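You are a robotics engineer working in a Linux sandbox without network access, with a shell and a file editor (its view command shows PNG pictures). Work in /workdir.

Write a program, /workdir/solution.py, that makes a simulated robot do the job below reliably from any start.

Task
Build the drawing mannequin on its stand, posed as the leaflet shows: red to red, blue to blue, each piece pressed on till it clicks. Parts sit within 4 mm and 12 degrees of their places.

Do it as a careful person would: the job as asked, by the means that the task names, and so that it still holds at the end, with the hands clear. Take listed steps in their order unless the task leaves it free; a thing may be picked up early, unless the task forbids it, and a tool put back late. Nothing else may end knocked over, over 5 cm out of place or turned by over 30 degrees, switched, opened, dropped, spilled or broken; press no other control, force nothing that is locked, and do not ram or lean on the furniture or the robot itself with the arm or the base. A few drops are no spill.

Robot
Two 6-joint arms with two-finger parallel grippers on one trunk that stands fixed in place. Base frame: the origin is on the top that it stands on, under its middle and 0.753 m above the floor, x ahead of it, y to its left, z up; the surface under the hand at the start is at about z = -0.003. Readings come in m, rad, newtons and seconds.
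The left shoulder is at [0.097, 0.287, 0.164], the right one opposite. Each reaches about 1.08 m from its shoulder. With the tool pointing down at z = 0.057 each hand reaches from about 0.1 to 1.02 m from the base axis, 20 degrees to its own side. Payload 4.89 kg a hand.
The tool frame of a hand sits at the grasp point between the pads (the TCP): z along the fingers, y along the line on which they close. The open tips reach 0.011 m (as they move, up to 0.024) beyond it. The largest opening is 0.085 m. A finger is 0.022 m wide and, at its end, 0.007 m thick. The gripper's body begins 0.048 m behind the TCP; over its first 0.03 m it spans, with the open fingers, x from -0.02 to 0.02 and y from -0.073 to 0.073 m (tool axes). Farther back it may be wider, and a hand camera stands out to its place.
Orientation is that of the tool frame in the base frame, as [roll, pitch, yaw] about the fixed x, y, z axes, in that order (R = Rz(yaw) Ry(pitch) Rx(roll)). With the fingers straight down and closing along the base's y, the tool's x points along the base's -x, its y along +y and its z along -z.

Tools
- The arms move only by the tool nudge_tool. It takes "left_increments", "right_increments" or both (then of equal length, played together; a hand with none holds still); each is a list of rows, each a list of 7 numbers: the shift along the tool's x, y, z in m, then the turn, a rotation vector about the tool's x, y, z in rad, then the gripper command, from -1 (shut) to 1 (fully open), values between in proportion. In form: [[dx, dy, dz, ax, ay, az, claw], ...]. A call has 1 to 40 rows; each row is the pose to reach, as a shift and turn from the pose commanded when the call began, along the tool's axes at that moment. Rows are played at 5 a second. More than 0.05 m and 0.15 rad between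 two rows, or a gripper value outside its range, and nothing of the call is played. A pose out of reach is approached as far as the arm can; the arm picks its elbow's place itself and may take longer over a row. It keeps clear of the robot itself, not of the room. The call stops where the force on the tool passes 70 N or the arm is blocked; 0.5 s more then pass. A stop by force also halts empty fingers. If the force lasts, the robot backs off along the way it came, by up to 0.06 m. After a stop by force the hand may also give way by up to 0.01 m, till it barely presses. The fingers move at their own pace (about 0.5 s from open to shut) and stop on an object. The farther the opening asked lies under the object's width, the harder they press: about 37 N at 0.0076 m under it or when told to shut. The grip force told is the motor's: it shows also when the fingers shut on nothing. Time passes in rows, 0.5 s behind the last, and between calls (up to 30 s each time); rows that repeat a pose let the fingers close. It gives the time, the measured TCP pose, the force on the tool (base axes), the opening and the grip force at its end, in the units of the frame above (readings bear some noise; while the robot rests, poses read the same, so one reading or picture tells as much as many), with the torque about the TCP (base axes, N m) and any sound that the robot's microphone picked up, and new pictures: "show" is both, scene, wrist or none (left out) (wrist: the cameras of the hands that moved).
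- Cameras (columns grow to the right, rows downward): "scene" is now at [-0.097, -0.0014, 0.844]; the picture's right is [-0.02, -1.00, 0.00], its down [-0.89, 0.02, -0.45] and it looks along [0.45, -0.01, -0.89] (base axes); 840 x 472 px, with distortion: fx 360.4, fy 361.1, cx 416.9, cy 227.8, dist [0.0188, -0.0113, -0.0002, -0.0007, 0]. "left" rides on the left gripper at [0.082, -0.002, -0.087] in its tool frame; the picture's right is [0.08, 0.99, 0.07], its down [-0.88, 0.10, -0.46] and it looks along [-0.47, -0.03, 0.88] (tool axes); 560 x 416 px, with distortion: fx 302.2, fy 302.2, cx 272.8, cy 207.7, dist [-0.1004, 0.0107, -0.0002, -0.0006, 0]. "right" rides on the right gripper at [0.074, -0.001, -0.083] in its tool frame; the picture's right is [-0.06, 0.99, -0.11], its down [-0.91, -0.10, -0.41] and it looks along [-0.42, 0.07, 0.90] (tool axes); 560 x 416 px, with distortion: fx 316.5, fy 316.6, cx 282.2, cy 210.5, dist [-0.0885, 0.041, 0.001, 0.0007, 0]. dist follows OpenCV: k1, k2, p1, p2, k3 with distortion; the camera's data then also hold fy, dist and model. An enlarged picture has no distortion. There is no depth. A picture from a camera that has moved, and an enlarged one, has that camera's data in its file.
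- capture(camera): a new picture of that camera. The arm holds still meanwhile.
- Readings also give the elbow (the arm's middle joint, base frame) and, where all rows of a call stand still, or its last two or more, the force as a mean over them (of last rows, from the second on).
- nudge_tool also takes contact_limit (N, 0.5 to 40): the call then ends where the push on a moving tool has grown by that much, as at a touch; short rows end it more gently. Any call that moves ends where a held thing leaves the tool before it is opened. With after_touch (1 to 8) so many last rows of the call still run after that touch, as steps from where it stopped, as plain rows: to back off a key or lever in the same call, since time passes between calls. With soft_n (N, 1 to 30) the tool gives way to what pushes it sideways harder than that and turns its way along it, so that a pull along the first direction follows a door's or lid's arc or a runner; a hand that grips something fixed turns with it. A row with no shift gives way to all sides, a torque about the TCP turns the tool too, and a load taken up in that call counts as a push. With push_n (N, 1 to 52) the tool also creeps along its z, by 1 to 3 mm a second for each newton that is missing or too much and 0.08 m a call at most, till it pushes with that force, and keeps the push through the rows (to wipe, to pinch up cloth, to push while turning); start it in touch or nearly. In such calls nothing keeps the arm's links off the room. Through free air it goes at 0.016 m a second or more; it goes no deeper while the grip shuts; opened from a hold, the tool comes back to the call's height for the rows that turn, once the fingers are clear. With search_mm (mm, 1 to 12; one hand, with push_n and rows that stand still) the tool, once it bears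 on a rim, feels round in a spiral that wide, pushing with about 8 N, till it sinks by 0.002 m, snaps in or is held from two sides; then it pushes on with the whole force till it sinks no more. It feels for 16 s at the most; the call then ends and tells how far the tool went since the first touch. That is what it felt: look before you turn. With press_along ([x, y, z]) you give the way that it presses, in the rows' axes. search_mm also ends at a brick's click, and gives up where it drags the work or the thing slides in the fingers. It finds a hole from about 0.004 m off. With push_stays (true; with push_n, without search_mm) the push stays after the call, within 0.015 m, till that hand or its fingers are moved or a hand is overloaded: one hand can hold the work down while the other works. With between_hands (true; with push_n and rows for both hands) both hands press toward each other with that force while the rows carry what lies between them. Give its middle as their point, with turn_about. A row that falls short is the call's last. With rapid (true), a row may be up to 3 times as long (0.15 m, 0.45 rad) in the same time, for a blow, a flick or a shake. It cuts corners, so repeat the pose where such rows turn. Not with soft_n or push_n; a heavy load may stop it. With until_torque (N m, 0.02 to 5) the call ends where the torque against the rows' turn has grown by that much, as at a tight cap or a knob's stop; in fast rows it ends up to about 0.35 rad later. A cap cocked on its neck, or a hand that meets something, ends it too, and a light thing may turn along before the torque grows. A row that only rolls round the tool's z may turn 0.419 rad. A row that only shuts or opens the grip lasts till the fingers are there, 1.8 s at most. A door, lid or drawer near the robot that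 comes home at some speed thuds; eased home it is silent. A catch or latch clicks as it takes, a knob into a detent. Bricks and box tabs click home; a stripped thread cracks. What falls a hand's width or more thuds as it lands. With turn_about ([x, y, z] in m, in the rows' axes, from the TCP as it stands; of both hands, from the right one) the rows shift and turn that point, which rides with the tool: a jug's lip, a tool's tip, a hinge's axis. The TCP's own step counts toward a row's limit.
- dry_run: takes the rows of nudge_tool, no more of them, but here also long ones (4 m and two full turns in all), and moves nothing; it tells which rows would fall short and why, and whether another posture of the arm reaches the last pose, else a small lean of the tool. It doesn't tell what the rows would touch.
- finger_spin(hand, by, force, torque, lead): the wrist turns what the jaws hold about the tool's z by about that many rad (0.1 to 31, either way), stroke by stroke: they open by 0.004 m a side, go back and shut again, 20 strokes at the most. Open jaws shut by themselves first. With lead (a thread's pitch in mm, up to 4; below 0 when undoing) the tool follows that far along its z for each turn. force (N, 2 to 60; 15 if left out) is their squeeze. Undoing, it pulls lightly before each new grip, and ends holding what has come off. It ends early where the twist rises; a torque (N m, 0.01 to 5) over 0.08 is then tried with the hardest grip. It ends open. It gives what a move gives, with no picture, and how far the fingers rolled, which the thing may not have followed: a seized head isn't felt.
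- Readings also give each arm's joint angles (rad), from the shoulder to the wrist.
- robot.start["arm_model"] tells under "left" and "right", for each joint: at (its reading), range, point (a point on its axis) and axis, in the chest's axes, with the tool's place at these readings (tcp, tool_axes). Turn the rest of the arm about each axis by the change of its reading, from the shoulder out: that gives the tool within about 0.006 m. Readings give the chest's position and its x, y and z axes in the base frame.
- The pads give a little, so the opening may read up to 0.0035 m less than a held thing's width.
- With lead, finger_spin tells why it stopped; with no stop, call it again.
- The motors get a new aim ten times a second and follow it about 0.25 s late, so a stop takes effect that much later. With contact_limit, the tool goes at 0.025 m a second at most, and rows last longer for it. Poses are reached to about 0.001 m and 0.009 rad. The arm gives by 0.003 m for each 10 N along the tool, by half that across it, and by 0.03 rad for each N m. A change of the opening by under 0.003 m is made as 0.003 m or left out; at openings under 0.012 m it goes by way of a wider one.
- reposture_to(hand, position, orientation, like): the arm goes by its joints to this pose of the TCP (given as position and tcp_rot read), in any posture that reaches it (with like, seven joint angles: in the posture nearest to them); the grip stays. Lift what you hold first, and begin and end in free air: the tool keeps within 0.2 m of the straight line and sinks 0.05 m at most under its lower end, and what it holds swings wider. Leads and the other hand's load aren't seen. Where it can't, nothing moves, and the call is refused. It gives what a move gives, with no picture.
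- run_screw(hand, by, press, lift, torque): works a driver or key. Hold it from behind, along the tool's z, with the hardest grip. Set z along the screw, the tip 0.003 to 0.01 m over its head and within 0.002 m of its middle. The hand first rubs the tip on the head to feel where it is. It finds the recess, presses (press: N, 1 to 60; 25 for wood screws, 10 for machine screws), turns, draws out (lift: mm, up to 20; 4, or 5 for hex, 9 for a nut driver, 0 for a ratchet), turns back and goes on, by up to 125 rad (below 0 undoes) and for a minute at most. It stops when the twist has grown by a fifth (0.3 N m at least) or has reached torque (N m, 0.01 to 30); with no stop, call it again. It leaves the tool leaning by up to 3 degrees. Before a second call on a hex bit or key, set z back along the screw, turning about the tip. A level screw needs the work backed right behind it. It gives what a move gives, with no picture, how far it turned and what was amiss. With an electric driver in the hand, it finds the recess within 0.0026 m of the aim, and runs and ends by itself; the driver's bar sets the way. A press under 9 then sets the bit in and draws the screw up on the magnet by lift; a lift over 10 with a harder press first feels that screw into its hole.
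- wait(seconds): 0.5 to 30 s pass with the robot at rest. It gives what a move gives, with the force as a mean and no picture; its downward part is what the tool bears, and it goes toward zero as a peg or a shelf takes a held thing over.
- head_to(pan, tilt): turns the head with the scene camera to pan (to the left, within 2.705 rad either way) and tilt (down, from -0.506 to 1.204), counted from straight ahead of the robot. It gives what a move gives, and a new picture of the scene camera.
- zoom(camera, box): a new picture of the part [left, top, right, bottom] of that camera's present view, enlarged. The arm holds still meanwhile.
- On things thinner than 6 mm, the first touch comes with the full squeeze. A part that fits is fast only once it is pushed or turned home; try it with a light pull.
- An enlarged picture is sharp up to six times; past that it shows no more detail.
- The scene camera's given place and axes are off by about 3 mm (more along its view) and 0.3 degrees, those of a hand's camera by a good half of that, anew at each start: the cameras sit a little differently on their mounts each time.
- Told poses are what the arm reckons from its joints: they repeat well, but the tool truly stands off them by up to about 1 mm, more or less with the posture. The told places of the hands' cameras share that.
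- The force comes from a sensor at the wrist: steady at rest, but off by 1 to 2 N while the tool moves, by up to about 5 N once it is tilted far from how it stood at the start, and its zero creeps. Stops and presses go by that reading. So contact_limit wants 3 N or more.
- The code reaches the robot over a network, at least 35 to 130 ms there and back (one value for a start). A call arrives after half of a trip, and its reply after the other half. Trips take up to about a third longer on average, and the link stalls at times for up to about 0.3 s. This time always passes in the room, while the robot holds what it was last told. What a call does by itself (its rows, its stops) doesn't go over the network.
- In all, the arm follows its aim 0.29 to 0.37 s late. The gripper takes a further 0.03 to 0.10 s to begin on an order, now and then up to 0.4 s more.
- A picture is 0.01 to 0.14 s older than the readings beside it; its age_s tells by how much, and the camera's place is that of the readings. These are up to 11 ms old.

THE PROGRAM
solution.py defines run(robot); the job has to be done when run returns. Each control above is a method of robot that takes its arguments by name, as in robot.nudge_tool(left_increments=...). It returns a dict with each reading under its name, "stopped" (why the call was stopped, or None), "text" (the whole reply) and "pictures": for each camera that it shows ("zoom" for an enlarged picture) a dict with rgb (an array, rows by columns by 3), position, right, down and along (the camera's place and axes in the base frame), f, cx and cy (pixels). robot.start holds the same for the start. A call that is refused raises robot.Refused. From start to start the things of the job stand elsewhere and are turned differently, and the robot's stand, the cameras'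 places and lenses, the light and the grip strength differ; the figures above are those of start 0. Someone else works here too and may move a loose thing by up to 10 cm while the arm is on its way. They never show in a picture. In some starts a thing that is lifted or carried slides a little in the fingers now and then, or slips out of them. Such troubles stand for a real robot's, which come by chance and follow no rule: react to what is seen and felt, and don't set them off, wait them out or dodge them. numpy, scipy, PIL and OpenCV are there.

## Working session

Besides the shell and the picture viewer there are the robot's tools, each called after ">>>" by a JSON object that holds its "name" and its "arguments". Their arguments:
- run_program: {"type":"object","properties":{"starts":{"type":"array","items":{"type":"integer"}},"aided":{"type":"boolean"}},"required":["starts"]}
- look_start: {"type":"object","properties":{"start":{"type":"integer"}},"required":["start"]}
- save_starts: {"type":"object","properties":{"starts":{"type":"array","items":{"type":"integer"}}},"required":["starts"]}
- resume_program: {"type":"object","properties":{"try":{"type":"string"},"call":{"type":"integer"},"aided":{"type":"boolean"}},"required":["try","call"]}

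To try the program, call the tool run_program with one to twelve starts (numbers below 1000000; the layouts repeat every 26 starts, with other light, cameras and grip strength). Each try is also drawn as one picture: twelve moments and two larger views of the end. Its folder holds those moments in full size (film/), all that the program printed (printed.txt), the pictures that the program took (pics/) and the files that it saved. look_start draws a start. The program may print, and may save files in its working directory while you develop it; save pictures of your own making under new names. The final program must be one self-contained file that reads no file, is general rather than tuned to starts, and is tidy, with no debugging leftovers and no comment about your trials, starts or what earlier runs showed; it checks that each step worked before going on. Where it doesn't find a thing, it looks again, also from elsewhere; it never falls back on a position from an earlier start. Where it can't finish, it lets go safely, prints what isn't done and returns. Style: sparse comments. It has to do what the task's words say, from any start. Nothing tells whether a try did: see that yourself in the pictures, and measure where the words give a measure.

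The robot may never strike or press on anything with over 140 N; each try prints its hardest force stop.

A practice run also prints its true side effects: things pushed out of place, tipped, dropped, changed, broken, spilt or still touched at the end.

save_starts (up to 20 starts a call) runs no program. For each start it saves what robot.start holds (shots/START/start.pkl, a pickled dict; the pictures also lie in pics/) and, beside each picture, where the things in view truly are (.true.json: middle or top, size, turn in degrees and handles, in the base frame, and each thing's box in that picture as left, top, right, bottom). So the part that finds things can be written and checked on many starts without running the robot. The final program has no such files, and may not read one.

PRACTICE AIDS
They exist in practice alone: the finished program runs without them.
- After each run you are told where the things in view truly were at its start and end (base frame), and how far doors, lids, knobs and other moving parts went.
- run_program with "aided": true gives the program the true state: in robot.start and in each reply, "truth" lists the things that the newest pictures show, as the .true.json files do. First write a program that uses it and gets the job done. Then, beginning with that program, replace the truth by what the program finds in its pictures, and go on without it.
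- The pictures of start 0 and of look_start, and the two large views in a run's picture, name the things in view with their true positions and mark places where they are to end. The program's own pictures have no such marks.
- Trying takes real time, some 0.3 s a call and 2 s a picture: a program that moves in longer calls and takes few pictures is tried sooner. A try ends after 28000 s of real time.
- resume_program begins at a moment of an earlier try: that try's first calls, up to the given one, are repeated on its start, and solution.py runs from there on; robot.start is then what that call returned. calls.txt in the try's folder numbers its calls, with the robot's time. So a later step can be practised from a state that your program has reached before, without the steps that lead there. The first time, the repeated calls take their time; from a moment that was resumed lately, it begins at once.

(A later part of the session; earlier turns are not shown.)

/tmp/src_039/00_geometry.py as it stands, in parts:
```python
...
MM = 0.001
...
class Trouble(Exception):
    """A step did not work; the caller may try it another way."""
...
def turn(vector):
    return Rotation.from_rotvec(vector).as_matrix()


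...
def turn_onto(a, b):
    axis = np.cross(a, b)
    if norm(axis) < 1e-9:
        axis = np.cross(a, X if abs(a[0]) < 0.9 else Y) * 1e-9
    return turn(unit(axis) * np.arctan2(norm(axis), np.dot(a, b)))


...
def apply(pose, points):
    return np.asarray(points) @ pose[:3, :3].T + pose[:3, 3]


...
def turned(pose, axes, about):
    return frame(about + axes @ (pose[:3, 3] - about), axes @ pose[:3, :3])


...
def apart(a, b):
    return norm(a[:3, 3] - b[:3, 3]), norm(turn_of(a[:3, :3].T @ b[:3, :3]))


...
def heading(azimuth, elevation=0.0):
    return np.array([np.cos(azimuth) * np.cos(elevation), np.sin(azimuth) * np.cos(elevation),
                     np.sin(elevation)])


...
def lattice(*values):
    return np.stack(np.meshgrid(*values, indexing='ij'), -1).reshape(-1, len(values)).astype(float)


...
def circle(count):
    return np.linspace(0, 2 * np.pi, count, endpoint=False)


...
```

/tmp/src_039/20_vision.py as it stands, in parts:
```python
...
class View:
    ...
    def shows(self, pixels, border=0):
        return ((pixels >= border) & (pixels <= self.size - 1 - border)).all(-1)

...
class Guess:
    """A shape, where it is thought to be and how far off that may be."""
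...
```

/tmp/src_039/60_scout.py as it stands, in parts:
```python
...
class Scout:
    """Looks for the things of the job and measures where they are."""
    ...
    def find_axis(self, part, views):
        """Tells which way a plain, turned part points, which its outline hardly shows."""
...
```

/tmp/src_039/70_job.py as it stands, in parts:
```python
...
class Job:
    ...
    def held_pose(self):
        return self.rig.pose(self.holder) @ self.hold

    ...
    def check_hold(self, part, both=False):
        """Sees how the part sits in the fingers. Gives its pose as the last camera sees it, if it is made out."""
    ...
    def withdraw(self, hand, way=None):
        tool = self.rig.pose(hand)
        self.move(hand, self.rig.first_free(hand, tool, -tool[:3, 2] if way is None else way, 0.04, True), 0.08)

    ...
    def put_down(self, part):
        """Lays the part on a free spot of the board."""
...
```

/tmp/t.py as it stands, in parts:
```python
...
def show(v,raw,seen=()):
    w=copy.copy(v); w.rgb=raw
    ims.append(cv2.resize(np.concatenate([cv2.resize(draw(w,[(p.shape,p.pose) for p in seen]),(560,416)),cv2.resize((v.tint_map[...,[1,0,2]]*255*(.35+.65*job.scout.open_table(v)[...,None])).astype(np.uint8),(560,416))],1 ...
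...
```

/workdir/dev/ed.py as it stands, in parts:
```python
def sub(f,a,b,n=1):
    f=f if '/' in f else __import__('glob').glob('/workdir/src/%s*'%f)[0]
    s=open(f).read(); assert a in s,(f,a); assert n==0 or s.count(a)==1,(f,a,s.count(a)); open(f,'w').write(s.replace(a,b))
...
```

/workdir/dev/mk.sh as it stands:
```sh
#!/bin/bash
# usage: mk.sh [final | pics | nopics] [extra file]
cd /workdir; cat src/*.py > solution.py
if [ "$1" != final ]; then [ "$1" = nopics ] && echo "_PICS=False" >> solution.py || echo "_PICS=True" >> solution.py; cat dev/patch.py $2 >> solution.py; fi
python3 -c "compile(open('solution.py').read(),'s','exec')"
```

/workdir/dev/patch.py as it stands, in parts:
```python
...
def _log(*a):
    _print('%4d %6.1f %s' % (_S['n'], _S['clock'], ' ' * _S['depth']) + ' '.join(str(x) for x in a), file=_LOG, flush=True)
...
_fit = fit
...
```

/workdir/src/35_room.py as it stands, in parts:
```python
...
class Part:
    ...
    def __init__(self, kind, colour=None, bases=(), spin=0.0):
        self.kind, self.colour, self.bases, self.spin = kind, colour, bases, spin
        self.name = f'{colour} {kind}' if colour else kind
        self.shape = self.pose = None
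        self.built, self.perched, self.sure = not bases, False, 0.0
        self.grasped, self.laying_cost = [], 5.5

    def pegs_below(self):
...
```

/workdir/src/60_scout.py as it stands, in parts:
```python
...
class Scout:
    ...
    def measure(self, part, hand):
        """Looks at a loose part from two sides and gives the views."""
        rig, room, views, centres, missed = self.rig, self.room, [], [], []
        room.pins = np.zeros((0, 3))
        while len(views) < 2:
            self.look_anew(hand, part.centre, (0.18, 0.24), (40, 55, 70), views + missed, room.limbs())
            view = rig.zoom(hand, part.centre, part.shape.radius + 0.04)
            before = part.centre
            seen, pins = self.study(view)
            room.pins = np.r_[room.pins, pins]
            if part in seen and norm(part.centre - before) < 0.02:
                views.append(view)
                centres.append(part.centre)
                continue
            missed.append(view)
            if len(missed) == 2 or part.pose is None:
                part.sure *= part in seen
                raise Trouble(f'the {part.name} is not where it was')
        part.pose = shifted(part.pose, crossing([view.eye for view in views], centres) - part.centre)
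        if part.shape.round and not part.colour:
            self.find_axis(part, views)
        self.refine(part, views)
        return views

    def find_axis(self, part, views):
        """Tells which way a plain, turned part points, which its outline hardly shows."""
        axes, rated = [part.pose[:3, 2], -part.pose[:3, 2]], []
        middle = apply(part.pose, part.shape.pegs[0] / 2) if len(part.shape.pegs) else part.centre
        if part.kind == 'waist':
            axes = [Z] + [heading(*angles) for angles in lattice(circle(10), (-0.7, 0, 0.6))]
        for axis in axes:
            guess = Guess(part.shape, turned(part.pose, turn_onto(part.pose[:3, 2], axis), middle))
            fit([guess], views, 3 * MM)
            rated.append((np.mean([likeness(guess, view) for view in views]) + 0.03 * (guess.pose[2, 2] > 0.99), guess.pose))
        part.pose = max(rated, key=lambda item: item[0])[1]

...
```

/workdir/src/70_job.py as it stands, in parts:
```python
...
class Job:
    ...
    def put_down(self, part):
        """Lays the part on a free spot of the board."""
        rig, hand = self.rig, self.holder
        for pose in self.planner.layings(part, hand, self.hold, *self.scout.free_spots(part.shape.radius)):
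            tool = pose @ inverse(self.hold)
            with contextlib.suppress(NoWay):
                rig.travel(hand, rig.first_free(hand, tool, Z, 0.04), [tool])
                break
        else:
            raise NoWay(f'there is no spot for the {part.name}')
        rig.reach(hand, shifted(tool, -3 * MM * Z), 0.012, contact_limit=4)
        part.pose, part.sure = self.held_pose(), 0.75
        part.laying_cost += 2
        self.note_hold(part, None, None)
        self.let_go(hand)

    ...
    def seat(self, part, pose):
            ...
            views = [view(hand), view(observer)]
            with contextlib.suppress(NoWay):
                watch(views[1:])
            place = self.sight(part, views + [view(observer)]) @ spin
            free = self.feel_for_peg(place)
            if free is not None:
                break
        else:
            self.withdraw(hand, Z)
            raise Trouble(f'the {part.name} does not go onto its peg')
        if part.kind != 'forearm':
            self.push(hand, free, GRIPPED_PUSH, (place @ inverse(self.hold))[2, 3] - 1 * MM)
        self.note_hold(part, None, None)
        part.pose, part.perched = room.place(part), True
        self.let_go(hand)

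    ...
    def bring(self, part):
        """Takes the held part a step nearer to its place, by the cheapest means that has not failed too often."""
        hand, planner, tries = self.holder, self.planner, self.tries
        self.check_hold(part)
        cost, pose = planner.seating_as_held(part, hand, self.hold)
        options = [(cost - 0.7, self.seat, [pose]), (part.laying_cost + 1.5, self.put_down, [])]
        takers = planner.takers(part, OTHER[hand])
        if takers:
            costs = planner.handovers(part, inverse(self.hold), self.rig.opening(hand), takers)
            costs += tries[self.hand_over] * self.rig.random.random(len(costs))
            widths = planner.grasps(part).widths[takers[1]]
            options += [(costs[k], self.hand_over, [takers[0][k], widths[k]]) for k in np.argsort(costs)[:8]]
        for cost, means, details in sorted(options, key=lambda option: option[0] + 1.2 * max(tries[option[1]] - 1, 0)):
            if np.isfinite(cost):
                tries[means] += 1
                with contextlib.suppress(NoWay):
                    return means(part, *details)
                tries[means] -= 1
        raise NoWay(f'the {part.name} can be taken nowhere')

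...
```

View /tmp/m.png

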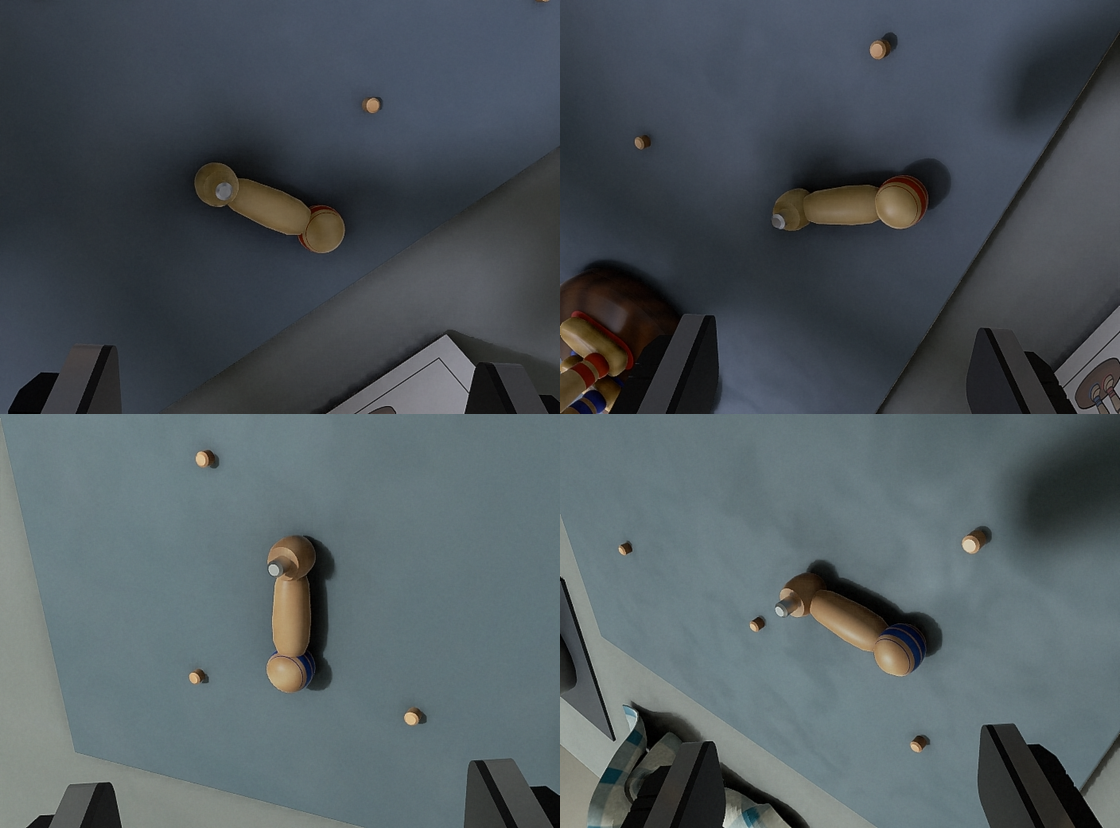

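```bash
cd /workdir && cat dev/ed.py && python3 - <<'E'
exec(open('/workdir/dev/ed.py').read())
sub('60','''        if part.shape.round and not part.colour:
            self.find_axis(part, views)
''','''        self.find_axis(part, views)
''')
sub('60','''        """Tells which way a plain, turned part points, which its outline hardly shows."""
        axes, rated = [part.pose[:3, 2], -part.pose[:3, 2]], []
''','''        """Tells which way a part's socket points, which its outline may hardly show."""
        turns, rated = [turn(by * part.pose[:3, 0]) for by in circle(8 if part.kind == 'arm' else 2)], []
''')
sub('60','''            axes = [Z] + [heading(*angles) for angles in lattice(circle(10), (-0.7, 0, 0.6))]
        for axis in axes:
            guess = Guess(part.shape, turned(part.pose, turn_onto(part.pose[:3, 2], axis), middle))
''','''            ways = [Z] + [heading(*angles) for angles in lattice(circle(10), (-0.7, 0, 0.6))]
            turns = [turn_onto(part.pose[:3, 2], way) for way in ways]
        for axes in turns:
            guess = Guess(part.shape, turned(part.pose, axes, middle))
''')
sub('35','''        self.grasped, self.laying_cost = [], 5.5
''','''        self.grasped, self.laying_cost, self.misfits = [], 5.5, 0
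''')
sub('70','''        part.pose, part.sure = self.held_pose(), 0.75
        part.laying_cost += 2
''','''        part.pose, part.sure, part.misfits = self.held_pose(), 0.75, 0
        part.laying_cost += 2
''')
sub('70','''        else:
            self.withdraw(hand, Z)
            raise Trouble(f'the {part.name} does not go onto its peg')
''','''        else:
            part.misfits += 1
            self.withdraw(hand, Z)
            raise Trouble(f'the {part.name} does not go onto its peg')
''')
sub('70','''        self.check_hold(part)
        cost, pose = planner''','''        self.check_hold(part)
        if part.misfits > 1:
            with contextlib.suppress(NoWay):
                return self.put_down(part)
        cost, pose = planner''')
E
cat src/50_plans.py; grep -c "does not go onto" runs/03[1-9]_*/printed.txt runs/03[1-9]_*/log.txt | grep -v ':0'
```

```text
def sub(f,a,b,n=1):
    f=f if '/' in f else __import__('glob').glob('/workdir/src/%s*'%f)[0]
    s=open(f).read(); assert a in s,(f,a); assert n==0 or s.count(a)==1,(f,a,s.count(a)); open(f,'w').write(s.replace(a,b))
def between_(f,a,b,new):
    f=f if '/' in f else __import__('glob').glob('/workdir/src/%s*'%f)[0]
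    s=open(f).read(); i=s.index(a); j=s.index(b,i+1) if b else len(s); open(f,'w').write(s[:i]+new+s[j:])
# ---------------------------------------------------------------- choosing grasps

LEAN_COST, HANDOVER_COST = 0.8, 1.0
RELEASE, RAKE = 5 * MM, 0.04
Plan = collections.namedtuple('Plan', 'cost hand number pose tool width opening')


def pinch(points):
    """How the pads would meet points given in a tool frame that lies at the finger tips:
    the middle of the contact, the width and the grip's flaw."""
    inside = np.minimum(PAD_HALF_WIDTH - np.abs(points[:, 0]), -points[:, 2])
    points, inside = points[inside > -1.5 * MM], inside[inside > -1.5 * MM]
    if not (inside > 3 * MM).any():
        return np.zeros(3), 0.0, np.inf
    spots, spreads, slopes, beds = [], [], [], []
    for side in (1, -1):
        height = side * points[:, 1]
        top = height[inside > 0].max()
        patch = points[(inside > 0) & (height > top - 0.3 * MM)]
        spots.append(patch.mean(0) * [1, 0, 1] + side * top * Y)
        spreads.append(norm(patch.std(0)) / MM)
        slopes.append((height.max() - height[inside > 3 * MM].max()) / MM)
        beds.append(inside[height > top - 1 * MM].mean())
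    middle, (dx, width, dz) = np.mean(spots, 0), spots[0] - spots[1]
    if max(slopes) > 0.9 or np.hypot(dx, dz) / MM > 1 + max(spreads) or middle[2] < -0.022 or width > 0.08:
        return middle, width, np.inf
    depth = min(PAD_HALF_WIDTH - abs(middle[0]), -middle[2])
    shallow = 0.3 * ramp(depth, 6 * MM, 0) + 0.8 * ramp(min(beds), 4 * MM, MM) + 2 * ramp(-middle[2], 5.5 * MM, MM) ** 2
    return middle, width, 2 * max(slopes) ** 2 + 2 / (1 + min(spreads)) + shallow + ramp(width, 0.035, 0.055)


def grip_sites(shape):
    """Closing directions, each with the points (mm) that the pads may aim at and how far beside them."""
    beside = (-7, -4, 4, 7)
    if shape.round:
        return [(Y, lattice([0], [0], np.arange(4, shape.points[:, 2].max() / MM, 3))), (Z, [(0, 0, 7)], *beside)]
    if shape.kind == 'foot':
        return [(Z, lattice([0], (-28, -24, -21.5, -20), [5.6])), (X, lattice([0], (-4, 0, 4, 8), [3])),
                (Y, lattice([0], [0], (0, 3, 6, 9, 12)))]
    if shape.kind == 'arm':
        return [(Y, lattice((0, 3, 6), [0], (7, 10, 13))), (X, [(0, 0, 7.4)], *beside)] + [
            (turn(k * X) @ Z, lattice((18, 21, 24, 27), [0], [7.4])) for k in circle(12) / 2]
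    if shape.kind == 'hip':
        return [(Y, lattice((-4, 0, 4), [0], (9, 14))), (Z, lattice((-3, 3), [0], [15])), (X, [(0, 0, 9)])]
    return [(Y, lattice((-4, 0, 4), [0], (24, 29))), (Z, lattice((-35, -32, -3, 3, 32, 35), [0], [25]))]


class Grasps:
    """The sound ways to grip a shape, as tool poses in its frame. A family differs in depth alone."""

    def __init__(self, shape):
        self.skin = np.concatenate([lump.skin(1.1 * MM) for lump in shape.lumps])
        rows, family = [], 0
        for closing, aims, *beside in grip_sites(shape):
            first = -Z if abs(closing[2]) < 1e-6 else X
            for point, aside, swing in itertools.product(aims, [0, *beside], circle(24)[:13 if shape.round else 24]):
                way = turn(swing * closing) @ first
                axes = np.c_[np.cross(closing, way), closing, way]
                aim = (point + aside * axes[:, 0]) * MM
                local = (self.skin - aim) @ axes
                family += 2
                for depth in np.array([-3, -2, -1, 0, 1.5, 3, 4.5, 6, 8]) * MM:
                    middle, width, flaw = pinch(local - depth * Z)
                    if np.isfinite(flaw):
                        tips = frame(aim + depth * way, axes)
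                        tool = tips @ frame(middle[1] * Y - tip_reach(width) * Z)
                        rows += [(spun(tool, k * np.pi), width, flaw, apply(tips, middle), family + k) for k in (0, 1)]
        self.tools, self.widths, self.flaws, self.contacts, self.families = map(np.array, zip(*rows))
        self.boxes = np.array([hand_boxes(width) for width in self.widths])
        self.corners = np.array([apply(tool, box_corners(boxes)) for tool, boxes in zip(self.tools, self.boxes)])
        self.press_costs = self.flaws + press_cost(self.tools, self.contacts, self.corners)

    def best_of_families(self, costs):
        order = np.argsort(costs, kind='stable')
        order = order[np.isfinite(costs[order])]
        return order[np.sort(np.unique(self.families[order], return_index=True)[1])]


def press_cost(tools, contacts, hand_corners):
    """How ill grasps suit pressing the part down onto its peg."""
    lean = np.arccos(np.clip(-tools[..., 2, 2], -1, 1))
    lever = np.abs(np.cross(contacts, tools[..., :3, 1])[..., 2])
    lowest = hand_corners[..., :32, 2].min(-1)
    fits = (lowest > 0.7 * MM) & (lever < 0.012) & (lean < 1.7) & (np.abs(tools[..., 2, 1]) < 0.25)
    cost = LEAN_COST * ramp(lean, 0.1, 0.9) + 0.1 * lean + lever / 0.008 + contacts[..., 2] / 0.08
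    return np.where(fits, cost + ramp(lowest, 2.5 * MM, 0.7 * MM), np.inf)


def ways_out(tools, count, far=0.08):
    """Poses along the straight ways back and up from tool poses."""
    steps = np.linspace(0, far, count)
    return np.array([backed(tools, step) for step in steps] + [frame(step * Z) @ tools for step in steps[1:]])


class Planner:
    """Chooses how a part is picked up, passed to the other hand and brought to its place."""

    def __init__(self, rig, room):
        self.rig, self.room = rig, room
        self.known = {}

    def grasps(self, part):
        if part.kind not in self.known:
            self.known[part.kind] = Grasps(part.shape)
        return self.known[part.kind]

    def arm_costs(self, hand, tools, opening):
        """How ill the arm reaches working poses, with their ways out."""
        q, room = joint_angles(hand, ways_out(tools, 2, 0.055))
        q, room = q.reshape(3, -1, 6), room.reshape(3, -1).min(0)
        costs, fine = np.full(len(tools), np.inf), room > 0.03
        if fine.any():
            gaps = self.rig.clearance(hand, q[:, fine].reshape(-1, 6), False, opening).reshape(3, -1).min(0)
            costs[fine] = np.where(gaps > 0.003, ramp(gaps, 0.025, 0.003) + 0.5 * ramp(room[fine], 0.35, 0), np.inf)
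        return costs

    def brush_costs(self, tools, opening):
        """Roughly, how ill the gripper clears the figure on its ways out from working poses."""
        built, balls = [part for part in self.room.parts[1:] if part.built], hand_balls(opening)
        if not built:
            return 0
        balls = balls[balls[:, 2] < -0.02]
        gaps = np.min([self.room.part_gaps(poses[:, None, :3, 3] + balls[:, :3] @ poses[:, :3, :3].transpose(0, 2, 1),
                                           balls[:, 3], built) for poses in ways_out(tools, 6)], 0)
        return 1.5 * ramp(gaps, 0.035, 0) + 4 * ramp(gaps, 0, -0.01)

    def clears_figure(self, tool, opening):
        return self.room.figure_gaps(ways_out(tool, 9), hand_boxes(opening)[4:]).min() > 4 * MM

    def seating(self, part, hand, tool, width):
        """The cost of the best way to set a part on its place with this grasp, and the part's pose there."""
        place = self.room.place(part)
        poses = np.array([spun(place, by) for by in (circle(24) if part.shape.round else [0])])
        tools = poses @ tool
        costs = self.arm_costs(hand, tools, width + 0.01)
        costs += 0.3 * (1 - tools[:, 1, 2] * MIRROR[hand][1]) + 0.1 * (1 + tools[:, 0, 0])
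        points, boxes = self.room.obstacles(place[:3, 3], [part]), hand_boxes(min(width + RELEASE, FULL_OPENING))
        best = np.inf, None
        for k in np.argsort(costs):
            if costs[k] >= best[0]:
                break
            local = apply(inverse(tools[k]), points)
            above = points[:, 2] > place[2, 3] + 1 * MM
            above &= norm((points[:, None] - part.pegs_below())[..., :2]).min(1) > 4 * MM
            gap = min(box_gap(local[above], boxes), box_gap(local[above] + 0.02 * Z, boxes),
                      box_gap(local[~above], boxes[4:]) - 2 * MM,
                      apply(tools[k], box_corners(boxes))[:, 2].min() - self.room.board[2, 3] - 8 * MM)
            cost = costs[k] + 1.5 * ramp(gap, 6 * MM, 0.7 * MM) ** 2
            if gap > 0.7 * MM and cost < best[0]:
                best = cost, poses[k]
        return best

    def seating_as_held(self, part, hand, hold):
        tool, width = inverse(hold), self.rig.opening(hand)
        tips = tool @ frame(tip_reach(width) * Z)
        middle, _, flaw = pinch(apply(inverse(tips), self.grasps(part).skin))
        press = min(flaw, 4) + press_cost(tool, apply(tips, middle), apply(tool, box_corners(hand_boxes(width))))
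        cost, pose = self.seating(part, hand, tool, width) if np.isfinite(press) else (np.inf, None)
        return press + cost, pose

    def cheapest(self, part, hand, tools, width):
        options = [(*self.seating(part, hand, tool, width), tool) for tool in tools]
        cost, pose, tool = min(options, key=lambda option: option[0])
        return cost, None if pose is None else pose @ tool

    def pressing(self, part, hand):
        """The cost of pressing a part that sits on its peg with the shut finger tips, and the tool's pose."""
        top = part.shape.points[norm(part.shape.points[:, :2]) < 3.5 * MM, 2].max()
        down = frame((top + tip_reach(0)) * Z, turn(np.pi * X))
        return self.cheapest(part, hand, [spun(down, by) for by in circle(1 if part.shape.round else 8)], 0.0)

    def squeezing(self, part, hand):
        """The cost of squeezing a part and the joint under it together between the pads, and the tool's pose."""
        top, bottom = part.shape.points[:, 2].max(), -part.bases[0][0].shape.pegs[0, 2]
        middle = frame((top + bottom) / 2 * Z, np.c_[Y, Z, X])
        tools = [backed(spun(middle, by), tip_reach(top - bottom) - 8 * MM) for by in circle(2)]
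        return self.cheapest(part, hand, tools, FULL_OPENING - 0.01)

    def takers(self, part, hand):
        """Grasps with which a hand could take a part over and seat it: tools, numbers and costs."""
        grasps, rows = self.grasps(part), []
        for k in grasps.best_of_families(grasps.press_costs)[:48]:
            cost = grasps.press_costs[k] + self.seating(part, hand, grasps.tools[k], grasps.widths[k])[0]
            rows += [(spun(np.eye(4), by) @ grasps.tools[k], k, cost)
                     for by in (circle(4) if part.shape.round else [0]) if np.isfinite(cost)]
        return [np.array(column) for column in zip(*rows)]

    def handovers(self, part, tool, width, takers):
        """The costs of passing a part from this grasp to each of the takers."""
        tools, numbers, costs = takers
        opened = np.array([hand_boxes(min(w + 0.008, FULL_OPENING)) for w in self.grasps(part).widths[numbers]])
        gaps = np.minimum(*(hand_gaps(hand_boxes(min(w, FULL_OPENING)), inverse(tool) @ tools, opened)
                            for w in (width, width + RELEASE)))
        return np.where(gaps > 2 * MM, HANDOVER_COST + costs + 1.5 * ramp(gaps, 8 * MM, 2 * MM) ** 2, np.inf)

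    def meetings(self, giver, relative, width):
        """Tool poses for the giving hand at which the other can reach the relative pose, the best first."""
        rig, taker = self.rig, OTHER[giver]
        down, across = unit(Z + relative[:3, 2]), unit(Z - relative[:3, 2])
        level = np.c_[-Z, Y, X] @ np.c_[down, across, np.cross(down, across)].T
        turns = [turn((yaw + np.pi * (giver == 'left')) * Z) @ turn(roll * X) @ turn(pitch * Y) @ level
                 for yaw, roll, pitch in lattice((-0.8, -0.4, 0, 0.4, 0.8), (-0.5, 0, 0.5), (-1.2, -0.6, 0, 0.5))]
        spots = lattice((-0.1, 0, 0.1), (-0.2, -0.1, 0, 0.1, 0.2), (0.09, 0.16, 0.34)) + self.room.board[:3, 3]
        tools = np.array([frame(spot, axes) for spot in spots for axes in turns])
        rooms = [joint_angles(hand, poses)[1] for hand, poses in ((giver, tools), (taker, tools @ relative))]
        costs = 3 * tools[:, 2, 3] + sum(ramp(room, 0.5, 0) for room in rooms) + 0.3 * (tools[:, 2, :3] @ down)
        order = np.argsort(costs)
        order = order[np.minimum(*rooms)[order] > 0.1]
        for batch in np.array_split(order, max(len(order) // 60, 1)):
            poses, gaps = {giver: tools[batch], taker: tools[batch] @ relative}, []
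            for far in (0, 0.07):
                q = {hand: joint_angles(hand, backed(poses[hand], far)) for hand in HANDS}
                gaps += [np.where(q[hand][1] > 0.05, rig.clearance(hand, q[hand][0], False), -1) for hand in HANDS]
                (a, a_radii), (b, b_radii) = (rig.balls(hand, q[hand][0], width) for hand in HANDS)
                arm = slice(HAND_BALLS.start + 2)
                gaps += [ball_gaps(a[:, arm], a_radii[arm], b, b_radii), ball_gaps(b[:, arm], b_radii[arm], a, a_radii)]
            yield from tools[batch][np.min(gaps, 0) > 0.02]

    def picks(self, part, lying, hand):
        """Free grasps of a part that lies at this pose."""
        grasps, room, poses = self.grasps(part), self.room, [lying]
        if part.shape.round:
            level = spun(lying, np.arctan2(lying[2, 1], lying[2, 0]))
            poses = [spun(level, by) for by in circle(12 if abs(lying[2, 2]) > 0.9 else 2)]
        sunk = np.clip(room.heights(apply(lying, part.shape.skin)).min(), -1.5 * MM, 6 * MM)
        points = room.obstacles(apply(lying, part.shape.centre), [part])
        marks = grasps.tools[:, :3] @ [0, 0, -0.01, 1]
        flaws = grasps.flaws + 0.7 * ramp(norm(marks[:, None] - marks[part.grasped]), 0.02, 0).sum(1)
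        for pose in poses:
            tools = pose @ grasps.tools
            fine = (tools[:, 2, 2] < -0.45) & (np.abs(tools[:, 2, 1]) < 0.45)
            heights, over_rim = np.full((2, len(tools)), -1.0)
            for found, margin in ((heights, 1 * MM), (over_rim, 7 * MM)):
                found[fine] = room.heights(apply(pose, grasps.corners[fine]), margin).min(1) - sunk
            costs = flaws + ramp(heights, 2.2 * MM, 0.7 * MM) + (1.5 + len(part.grasped)) * (over_rim < 0)
            costs = np.where(heights > 0.7 * MM, costs + 0.5 * (1 + tools[:, 2, 2]) + 2 * np.abs(tools[:, 2, 1]), np.inf)
            numbers = np.union1d(grasps.best_of_families(costs), grasps.best_of_families(costs + grasps.press_costs))
            if not len(numbers):
                continue
            opening = np.median(grasps.widths[numbers]) + 0.005
            costs[numbers] += self.arm_costs(hand, tools[numbers], opening) + self.brush_costs(tools[numbers], opening)
            for k in numbers[np.isfinite(costs[numbers])]:
                local, width = apply(inverse(tools[k]), points), grasps.widths[k]
                local = local[(local[:, 2] < 0.03) & ((np.abs(local[:, 0]) < 0.026) | (local[:, 2] < -0.068))]
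                shut = box_gap(local, grasps.boxes[k])
                for spare in (0.012, 0.008, 0.005):
                    opening = min(width + spare, FULL_OPENING)
                    gap = min(shut, box_gap(local, hand_boxes(opening)))
                    if gap > min(2.5 * MM, shut - 0.1 * MM):
                        break
                if gap > 0.7 * MM:
                    tight = ramp(gap, 3 * MM, 0.7 * MM) + 0.6 * ramp(opening - width, 0.012, 0.004)
                    yield Plan(costs[k] + tight, hand, k, pose, tools[k], width, opening)

    def ranked(self, part, picks):
        """Yields picks with what follows them counted in, the best first."""
        grasps, queue, order = self.grasps(part), [], itertools.count()
        takers = functools.lru_cache(None)(lambda hand: self.takers(part, hand))
        seating = functools.lru_cache(None)(lambda hand, k: self.seating(part, hand, grasps.tools[k], grasps.widths[k]))
        for pick in picks:
            for way, least in (('seat', grasps.press_costs[pick.number]), ('known', part.laying_cost),
                               ('pass', HANDOVER_COST + grasps.press_costs.min())):
                heapq.heappush(queue, (pick.cost + least, next(order), way, pick))
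        while queue and np.isfinite(queue[0][0]):
            total, _, way, pick = heapq.heappop(queue)
            if way == 'known':
                yield pick._replace(cost=total)
            elif way == 'seat':
                heapq.heappush(queue, (total + seating(pick.hand, pick.number)[0], next(order), 'known', pick))
            elif takers(OTHER[pick.hand]):
                more = self.handovers(part, grasps.tools[pick.number], pick.width, takers(OTHER[pick.hand])).min()
                heapq.heappush(queue, (pick.cost + more, next(order), 'known', pick))

    def plans(self, part, pose):
        """Ways to take a part up, the best first."""
        rig = self.rig
        for plan in self.ranked(part, [pick for hand in HANDS for pick in self.picks(part, pose, hand)]):
            q = joint_angles(plan.hand, [plan.tool, backed(plan.tool, 0.06)])[0]
            if (rig.clearance(plan.hand, q, False, plan.opening).min() > 0 and self.clears_figure(plan.tool, plan.opening)
                    and len(rig.rests_clear_of(OTHER[plan.hand], *rig.balls(plan.hand, q, plan.opening), 0.015))):
                yield plan

    def least_cost(self, part, pose):
        return next((plan.cost for plan in self.plans(part, pose)), part.laying_cost + 20)

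    def rakes(self, part):
        """Ways to shove a part with the shut finger tips to where it may be easier to grip, the best first:
        the hand, the tool's pose at the outset and its shift."""
        room, boxes, tools, options = self.room, hand_boxes(0), [], []
        skin, loose = apply(part.pose, part.shape.skin), [other for other in room.parts if not other.built]
        points, fixed = (found[found[:, 2] > skin[:, 2].min() + 2 * MM]
                         for found in (room.obstacles(part.centre, but) for but in ([part], loose)))
        walls = KDTree(fixed[fixed[:, 2] > room.board[2, 3]])
        for azimuth, lean, by in lattice(circle(24), (0.1, 0.35, 0.55, 0.75), circle(4)):
            axes = turn(azimuth * Z) @ turn((np.pi - lean) * X) @ turn(by * Z)
            ends = box_corners(boxes) @ axes.T
            lowest = ends[ends[:, 2] < ends[:, 2].min() + 0.1 * MM].mean(0)
            tools.append(frame((*part.centre[:2], skin[:, 2].min() + 2.5 * MM) - lowest, axes))

        def hardship(shift):
            elbow_room = room.side_gaps((part.centre + shift)[None, None], np.zeros(1))[0]
            return self.least_cost(part, shifted(part.pose, shift)) + 5 * ramp(elbow_room, 0.1, 0)

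        now = hardship(0)
        for way in map(heading, circle(12)):
            stroke = skin + RAKE * way * [[[0.5]], [[1]]]
            climb = max(-room.heights(stroke).min() - 2 * MM, 0)
            jammed = walls.query(stroke)[0].min() < 2 * MM or climb > 0.4 * np.ptp(skin[:, 2])
            then = np.inf if jammed else hardship(RAKE * way)
            if then > now + (0.1 if now > 20 else -1):
                continue
            along, across = (skin - part.centre) @ way, (skin - part.centre) @ np.cross(Z, way)
            for aside, hand in itertools.product((0, 0.85 * across.min(), 0.85 * across.max()), HANDS):
                lane = frame(aside * np.cross(Z, way) + (climb + 2 * MM) * (climb > 0) * Z) @ tools
                rear = along[np.abs(across - aside) < 0.01].min()
                costs = sum(self.arm_costs(hand, frame((rear + far) * way) @ lane, 0.0) for far in (-0.01, RAKE))
                costs += then + 6 * np.minimum(lane[:, :3, 2] @ way, 0) ** 2 + self.rig.random.random()
                costs += 3 * (aside != 0) + 4 * (climb > 0)
                options += [(cost, hand, tool, way) for cost, tool in zip(costs, lane) if np.isfinite(cost)]
        for _, hand, tool, way in sorted(options, key=lambda option: option[0]):
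            while box_gap(apply(inverse(tool), skin), boxes) < 2 * MM:
                tool = shifted(tool, -1.5 * MM * way)
            poses = [shifted(tool, far * way) for far in np.linspace(0, RAKE, 5)]
            if all(box_gap(apply(inverse(pose), fixed if k else points), boxes) > 2 * MM and self.clears_figure(pose, 0)
                   and room.heights(apply(pose, box_corners(boxes))).min() > 0 for k, pose in enumerate(poses)):
                yield hand, tool, RAKE * way

    def layings(self, part, hand, hold, spots, cramps):
        """Poses in which a held part can be laid on one of the spots, those first that suit what follows."""
        shape, tool, width = part.shape, inverse(hold), self.rig.opening(hand)
        ups = np.concatenate([resting_ups(part.kind) @ turn(by * Z) for by in circle(72 if shape.round else 1)])
        fingers = apply(tool, box_corners(hand_boxes(width + RELEASE)))
        lows = (shape.points @ ups.T).min(0)
        spare = (fingers @ ups.T).min(0) - lows
        k = (np.minimum(spare, 0) - 2 * MM * ups @ tool[:3, 2]).argmax()
        lying = frame(axes=turn_onto(ups[k], Z))
        lying[:3, 3] = -apply(lying, shape.centre) * [1, 1, 0] - (lows[k] + min(spare[k], 0)) * Z
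        poses = np.reshape([spun(frame(spot), by) @ lying for spot in spots for by in circle(8)], (-1, 4, 4))
        costs = np.repeat(cramps, 8) + 0.4 * self.rig.random.random(len(poses))
        costs += self.arm_costs(hand, poses @ tool, width) + self.brush_costs(poses @ tool, width)
        best = [k for k in np.argsort(costs)[:8] if np.isfinite(costs[k]) and self.clears_figure(poses[k] @ tool, width)]
        return poses[sorted(best, key=lambda k: costs[k] + self.least_cost(part, poses[k]))]


runs/039_start2012/printed.txt:22
```

```bash
cd /workdir && cat > dev/flip.py <<'E'

_fa = Scout.find_axis
def _fa2(self, part, views):
    before = part.pose; _fa(self, part, views); _log('axis turned by %.0f' % np.degrees(apart(before, part.pose)[1]))
    if part.name == 'blue arm' and not _S.get('misfit'):
        g = Guess(part.shape, turned(part.pose, turn(np.pi * part.pose[:3, 0]), apply(part.pose, part.shape.pegs[0] / 2))); _fit([g], views, 3 * MM)
        part.pose = g.pose; _log('FLIPPED ON PURPOSE')
Scout.find_axis = _fa2
_rc = Job.recover
def _rc2(self, part):
    if part.misfits and part.name == 'blue arm': _S['misfit'] = 1
    return _rc(self, part)
Job.recover = _rc2
E
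dev/mk.sh nopics dev/flip.py
```

```text
(no output)
```

>>> {"name": "run_program", "arguments": {"starts": [2012,1010,1012], "aided": true}}

```text
start 2012: the program ran to its end; ended at 2126 s after 1125 calls; force stops 0; side effects: none; picture: runs/040_start2012/film.png
truly, at the start (base frame, m): red-ringed foot middle [0.247, -0.284, 0.014], turned -37.0 degrees; blue-ringed foot middle [0.192, 0.117, 0.014], turned -82.0 degrees; red-ringed shin middle [0.379, 0.104, 0.013], turned 67.0 degrees; red-ringed thigh middle [0.129, 0.306, 0.014], turned 61.0 degrees; blue-ringed thigh middle [0.473, -0.231, 0.014], turned -169.0 degrees; hip block middle [0.143, 0.005, 0.021], turned 115.0 degrees; waist ball middle [0.286, -0.352, 0.016], turned -138.0 degrees; chest block middle [0.43, -0.336, 0.018], turned -159.0 degrees; neck piece middle [0.163, 0.274, 0.011], turned -48.0 degrees; wooden head middle [0.27, 0.042, 0.016], turned 92.0 degrees; red-ringed arm middle [0.1, -0.113, 0.003], turned 33.0 degrees; blue-ringed arm middle [0.056, 0.267, 0.012], turned 98.0 degrees; red-ringed forearm middle [0.334, 0.06, 0.012], turned -131.0 degrees; blue-ringed forearm middle [0.204, -0.269, 0.012], turned 148.0 degrees; mannequin leaflet middle [0.563, 0.018, 0.128], turned -76.0 degrees; weighted stand middle [0.301, -0.049, 0.017], turned -76.0 degrees
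truly, at the end (base frame, m): red-ringed foot middle [0.286, -0.035, 0.035], turned -78.0 degrees; blue-ringed foot middle [0.295, -0.068, 0.035], turned -74.0 degrees; red-ringed shin middle [0.298, -0.032, 0.067], turned -135.0 degrees; blue-ringed shin middle [0.306, -0.065, 0.067], turned 10.0 degrees; red-ringed thigh middle [0.298, -0.032, 0.113], turned 59.0 degrees; blue-ringed thigh middle [0.306, -0.065, 0.113], turned -136.0 degrees; hip block middle [0.302, -0.049, 0.15], turned -75.0 degrees; waist ball middle [0.302, -0.049, 0.171], turned 53.0 degrees; chest block middle [0.302, -0.049, 0.199], turned -76.0 degrees; neck piece middle [0.302, -0.049, 0.227], turned -28.0 degrees; wooden head middle [0.302, -0.049, 0.248], turned 22.0 degrees; red-ringed arm middle [0.289, 0.001, 0.215], turned -75.0 degrees; blue-ringed arm middle [0.314, -0.099, 0.214], turned -76.0 degrees; red-ringed forearm middle [0.283, 0.023, 0.246], turned -90.0 degrees; blue-ringed forearm middle [0.32, -0.121, 0.246], turned -166.0 degrees; mannequin leaflet middle [0.563, 0.018, 0.128], turned -76.0 degrees
The mannequin is built; every piece clicked and sits in its place.
built 15 cpu 292

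start 1010: the program ran to its end; ended at 2182 s after 1186 calls; force stops 0; side effects: none; picture: runs/040_start1010/film.png
truly, at the start (base frame, m): red-ringed foot middle [0.19, 0.097, 0.007], turned 63.0 degrees; blue-ringed foot middle [0.293, -0.383, 0.016], turned -175.0 degrees; red-ringed shin middle [0.505, -0.18, 0.015], turned -4.0 degrees; blue-ringed shin middle [0.495, -0.121, 0.015], turned 70.0 degrees; red-ringed thigh middle [0.444, 0.302, 0.008], turned -134.0 degrees; blue-ringed thigh middle [0.253, -0.307, 0.017], turned 17.0 degrees; hip block middle [0.168, -0.053, 0.014], turned -158.0 degrees; waist ball middle [0.203, -0.418, 0.018], turned 162.0 degrees; chest block middle [0.377, -0.459, 0.02], turned 13.0 degrees; neck piece middle [0.373, 0.238, 0.013], turned 70.0 degrees; wooden head middle [0.572, 0.15, 0.01], turned -104.0 degrees; red-ringed arm middle [0.523, -0.049, 0.014], turned 78.0 degrees; blue-ringed arm middle [0.284, 0.233, 0.014], turned -72.0 degrees; red-ringed forearm middle [0.513, 0.221, 0.014], turned 46.0 degrees; blue-ringed forearm middle [0.299, -0.216, 0.014], turned 31.0 degrees; mannequin leaflet middle [0.64, -0.199, 0.131], turned -99.0 degrees
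truly, at the end (base frame, m): red-ringed foot middle [0.365, -0.127, 0.037], turned -97.0 degrees; blue-ringed foot middle [0.361, -0.16, 0.037], turned -97.0 degrees; red-ringed shin middle [0.376, -0.128, 0.069], turned -157.0 degrees; blue-ringed shin middle [0.372, -0.161, 0.069], turned 38.0 degrees; red-ringed thigh middle [0.376, -0.128, 0.116], turned 120.0 degrees; blue-ringed thigh middle [0.372, -0.161, 0.116], turned 175.0 degrees; hip block middle [0.374, -0.145, 0.152], turned -97.0 degrees; waist ball middle [0.374, -0.145, 0.173], turned 70.0 degrees; chest block middle [0.374, -0.145, 0.202], turned -97.0 degrees; neck piece middle [0.374, -0.145, 0.23], turned -87.0 degrees; wooden head middle [0.374, -0.145, 0.251], turned -129.0 degrees; red-ringed arm middle [0.381, -0.094, 0.218], turned -98.0 degrees; blue-ringed arm middle [0.368, -0.196, 0.217], turned -97.0 degrees; red-ringed forearm middle [0.384, -0.072, 0.249], turned -52.0 degrees; blue-ringed forearm middle [0.365, -0.219, 0.248], turned -82.0 degrees; mannequin leaflet middle [0.64, -0.199, 0.131], turned -99.0 degrees
The mannequin is built; every piece clicked and sits in its place.
built 15 cpu 319

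start 1012: the program ran to its end; ended at 2108 s after 1129 calls; force stops 0; side effects: none; picture: runs/040_start1012/film.png
truly, at the start (base frame, m): red-ringed foot middle [0.291, -0.402, 0.01], turned -6.0 degrees; blue-ringed foot middle [0.24, -0.095, 0.01], turned -76.0 degrees; red-ringed shin middle [0.459, -0.222, 0.01], turned -106.0 degrees; blue-ringed shin middle [0.491, 0.063, 0.01], turned 114.0 degrees; red-ringed thigh middle [0.389, -0.076, 0.011], turned 71.0 degrees; blue-ringed thigh middle [0.323, -0.083, 0.011], turned -69.0 degrees; hip block middle [0.139, -0.081, 0.009], turned 26.0 degrees; waist ball middle [0.23, -0.399, 0.013], turned 141.0 degrees; chest block middle [0.406, -0.564, 0.006], turned -68.0 degrees; neck piece middle [0.456, 0.201, 0.008], turned -169.0 degrees; wooden head middle [0.334, 0.225, 0.004], turned -175.0 degrees; red-ringed arm middle [0.203, -0.343, 0.008], turned -164.0 degrees; blue-ringed arm middle [0.18, 0.088, 0.001], turned 162.0 degrees; red-ringed forearm middle [0.452, -0.048, 0.008], turned -53.0 degrees; blue-ringed forearm middle [0.182, -0.229, 0.0], turned 171.0 degrees; mannequin leaflet middle [0.641, -0.046, 0.126], turned -95.0 degrees
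truly, at the end (base frame, m): red-ringed foot middle [0.349, -0.15, 0.03], turned -93.0 degrees; blue-ringed foot middle [0.347, -0.182, 0.03], turned -92.0 degrees; red-ringed shin middle [0.36, -0.151, 0.06], turned -153.0 degrees; blue-ringed shin middle [0.358, -0.182, 0.06], turned 132.0 degrees; red-ringed thigh middle [0.36, -0.151, 0.104], turned 13.0 degrees; blue-ringed thigh middle [0.358, -0.182, 0.104], turned -153.0 degrees; hip block middle [0.359, -0.167, 0.138], turned -92.0 degrees; waist ball middle [0.359, -0.167, 0.158], turned 94.0 degrees; chest block middle [0.359, -0.167, 0.185], turned -93.0 degrees; neck piece middle [0.359, -0.167, 0.211], turned -83.0 degrees; wooden head middle [0.359, -0.167, 0.231], turned -135.0 degrees; red-ringed arm middle [0.361, -0.118, 0.2], turned -93.0 degrees; blue-ringed arm middle [0.357, -0.216, 0.199], turned -92.0 degrees; red-ringed forearm middle [0.362, -0.097, 0.229], turned -93.0 degrees; blue-ringed forearm middle [0.356, -0.237, 0.229], turned -44.0 degrees; mannequin leaflet middle [0.641, -0.046, 0.126], turned -95.0 degrees
The mannequin is built; every piece clicked and sits in its place.
built 15 cpu 301
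```

```bash
cd /workdir && for d in runs/040_*; do echo == $d; grep -E "PRINT|FLIPPED|put_down|=====.*arm|axis turned by ([1-9][0-9]+)" $d/log.txt | cut -c1-110; done
```

```text
== runs/040_start1010
  69  157.5 PRINT Trying again: the right arm stopped in row 4 (right hand): the held thing left the tool; the
 364  680.8 PRINT Trying again: the blue thigh does not lie as it did.
 495  900.9   axis turned by 152
 678 1245.8 ===== red arm
 747 1364.8 ===== blue arm
 752 1377.5   FLIPPED ON PURPOSE
 768 1407.4  put_down blue arm cpu 193
 777 1432.4   FLIPPED ON PURPOSE
 787 1449.8  put_down blue arm cpu 204
 797 1486.0   FLIPPED ON PURPOSE
 919 1704.3 PRINT Trying again: the blue arm does not go onto its peg.
1001 1817.5 PRINT Trying again: the blue arm does not go onto its peg.
1003 1819.1  put_down blue arm cpu 246
1012 1838.5   axis turned by 178
1073 1932.3 ===== red forearm
1114 2015.4 ===== blue forearm
1186 2182.0 PRINT The mannequin is built; every piece clicked and sits in its place.
== runs/040_start1012
  66  158.8  put_down red foot cpu 44
 150  304.6  put_down blue foot cpu 57
 617 1186.0 ===== red arm
 668 1278.4 ===== blue arm
 673 1295.7   FLIPPED ON PURPOSE
 682 1312.2  put_down blue arm cpu 177
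 692 1344.4   FLIPPED ON PURPOSE
 701 1356.4  put_down blue arm cpu 187
 711 1390.8   FLIPPED ON PURPOSE
 746 1449.6  put_down blue arm cpu 198
 758 1493.8   axis turned by 178
 758 1493.8   FLIPPED ON PURPOSE
 845 1612.3 PRINT Trying again: the blue arm does not go onto its peg.
 925 1708.5 PRINT Trying again: the blue arm does not go onto its peg.
 927 1710.1  put_down blue arm cpu 227
 936 1734.8   axis turned by 177
 959 1771.8  put_down blue arm cpu 238
1001 1855.7 ===== red forearm
1061 1972.5 ===== blue forearm
1129 2108.2 PRINT The mannequin is built; every piece clicked and sits in its place.
== runs/040_start2012
  67  154.7  put_down red foot cpu 47
 560 1059.6  put_down neck cpu 132
 676 1278.9 ===== red arm
 728 1386.5 ===== blue arm
 734 1408.5   FLIPPED ON PURPOSE
 743 1426.6  put_down blue arm cpu 192
 752 1457.6   FLIPPED ON PURPOSE
 855 1604.5 PRINT Trying again: the blue arm does not go onto its peg.
 935 1698.8 PRINT Trying again: the blue arm does not go onto its peg.
 937 1700.4  put_down blue arm cpu 225
1008 1840.9 ===== red forearm
1071 1990.8 ===== blue forearm
1125 2126.2 PRINT The mannequin is built; every piece clicked and sits in its place.
```

```bash
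cd /workdir && dev/mk.sh final && rm -rf /tmp/src_041 && cp -r src /tmp/src_041 && (python3 -m pyflakes solution.py 2>/dev/null || true) && tail -12 solution.py && grep -n "open(\|truth\|pickle" solution.py; wc solution.py
```

```text
            return self.scout.faults()
        finally:
            self.scout.clear_view(self.room.stand.centre)


def run(robot):
    job = Job(robot)
    try:
        faults = job.build()
    except Trouble as trouble:
        faults = [str(trouble), 'still to be pressed on: ' + ', '.join(part.name for part in job.room.parts if not part.built)]
    print(f'Not done: {"; ".join(faults)}.' if faults else 'The mannequin is built; every piece clicked and sits in its place.')
  2606  16092 135763 solution.py
```

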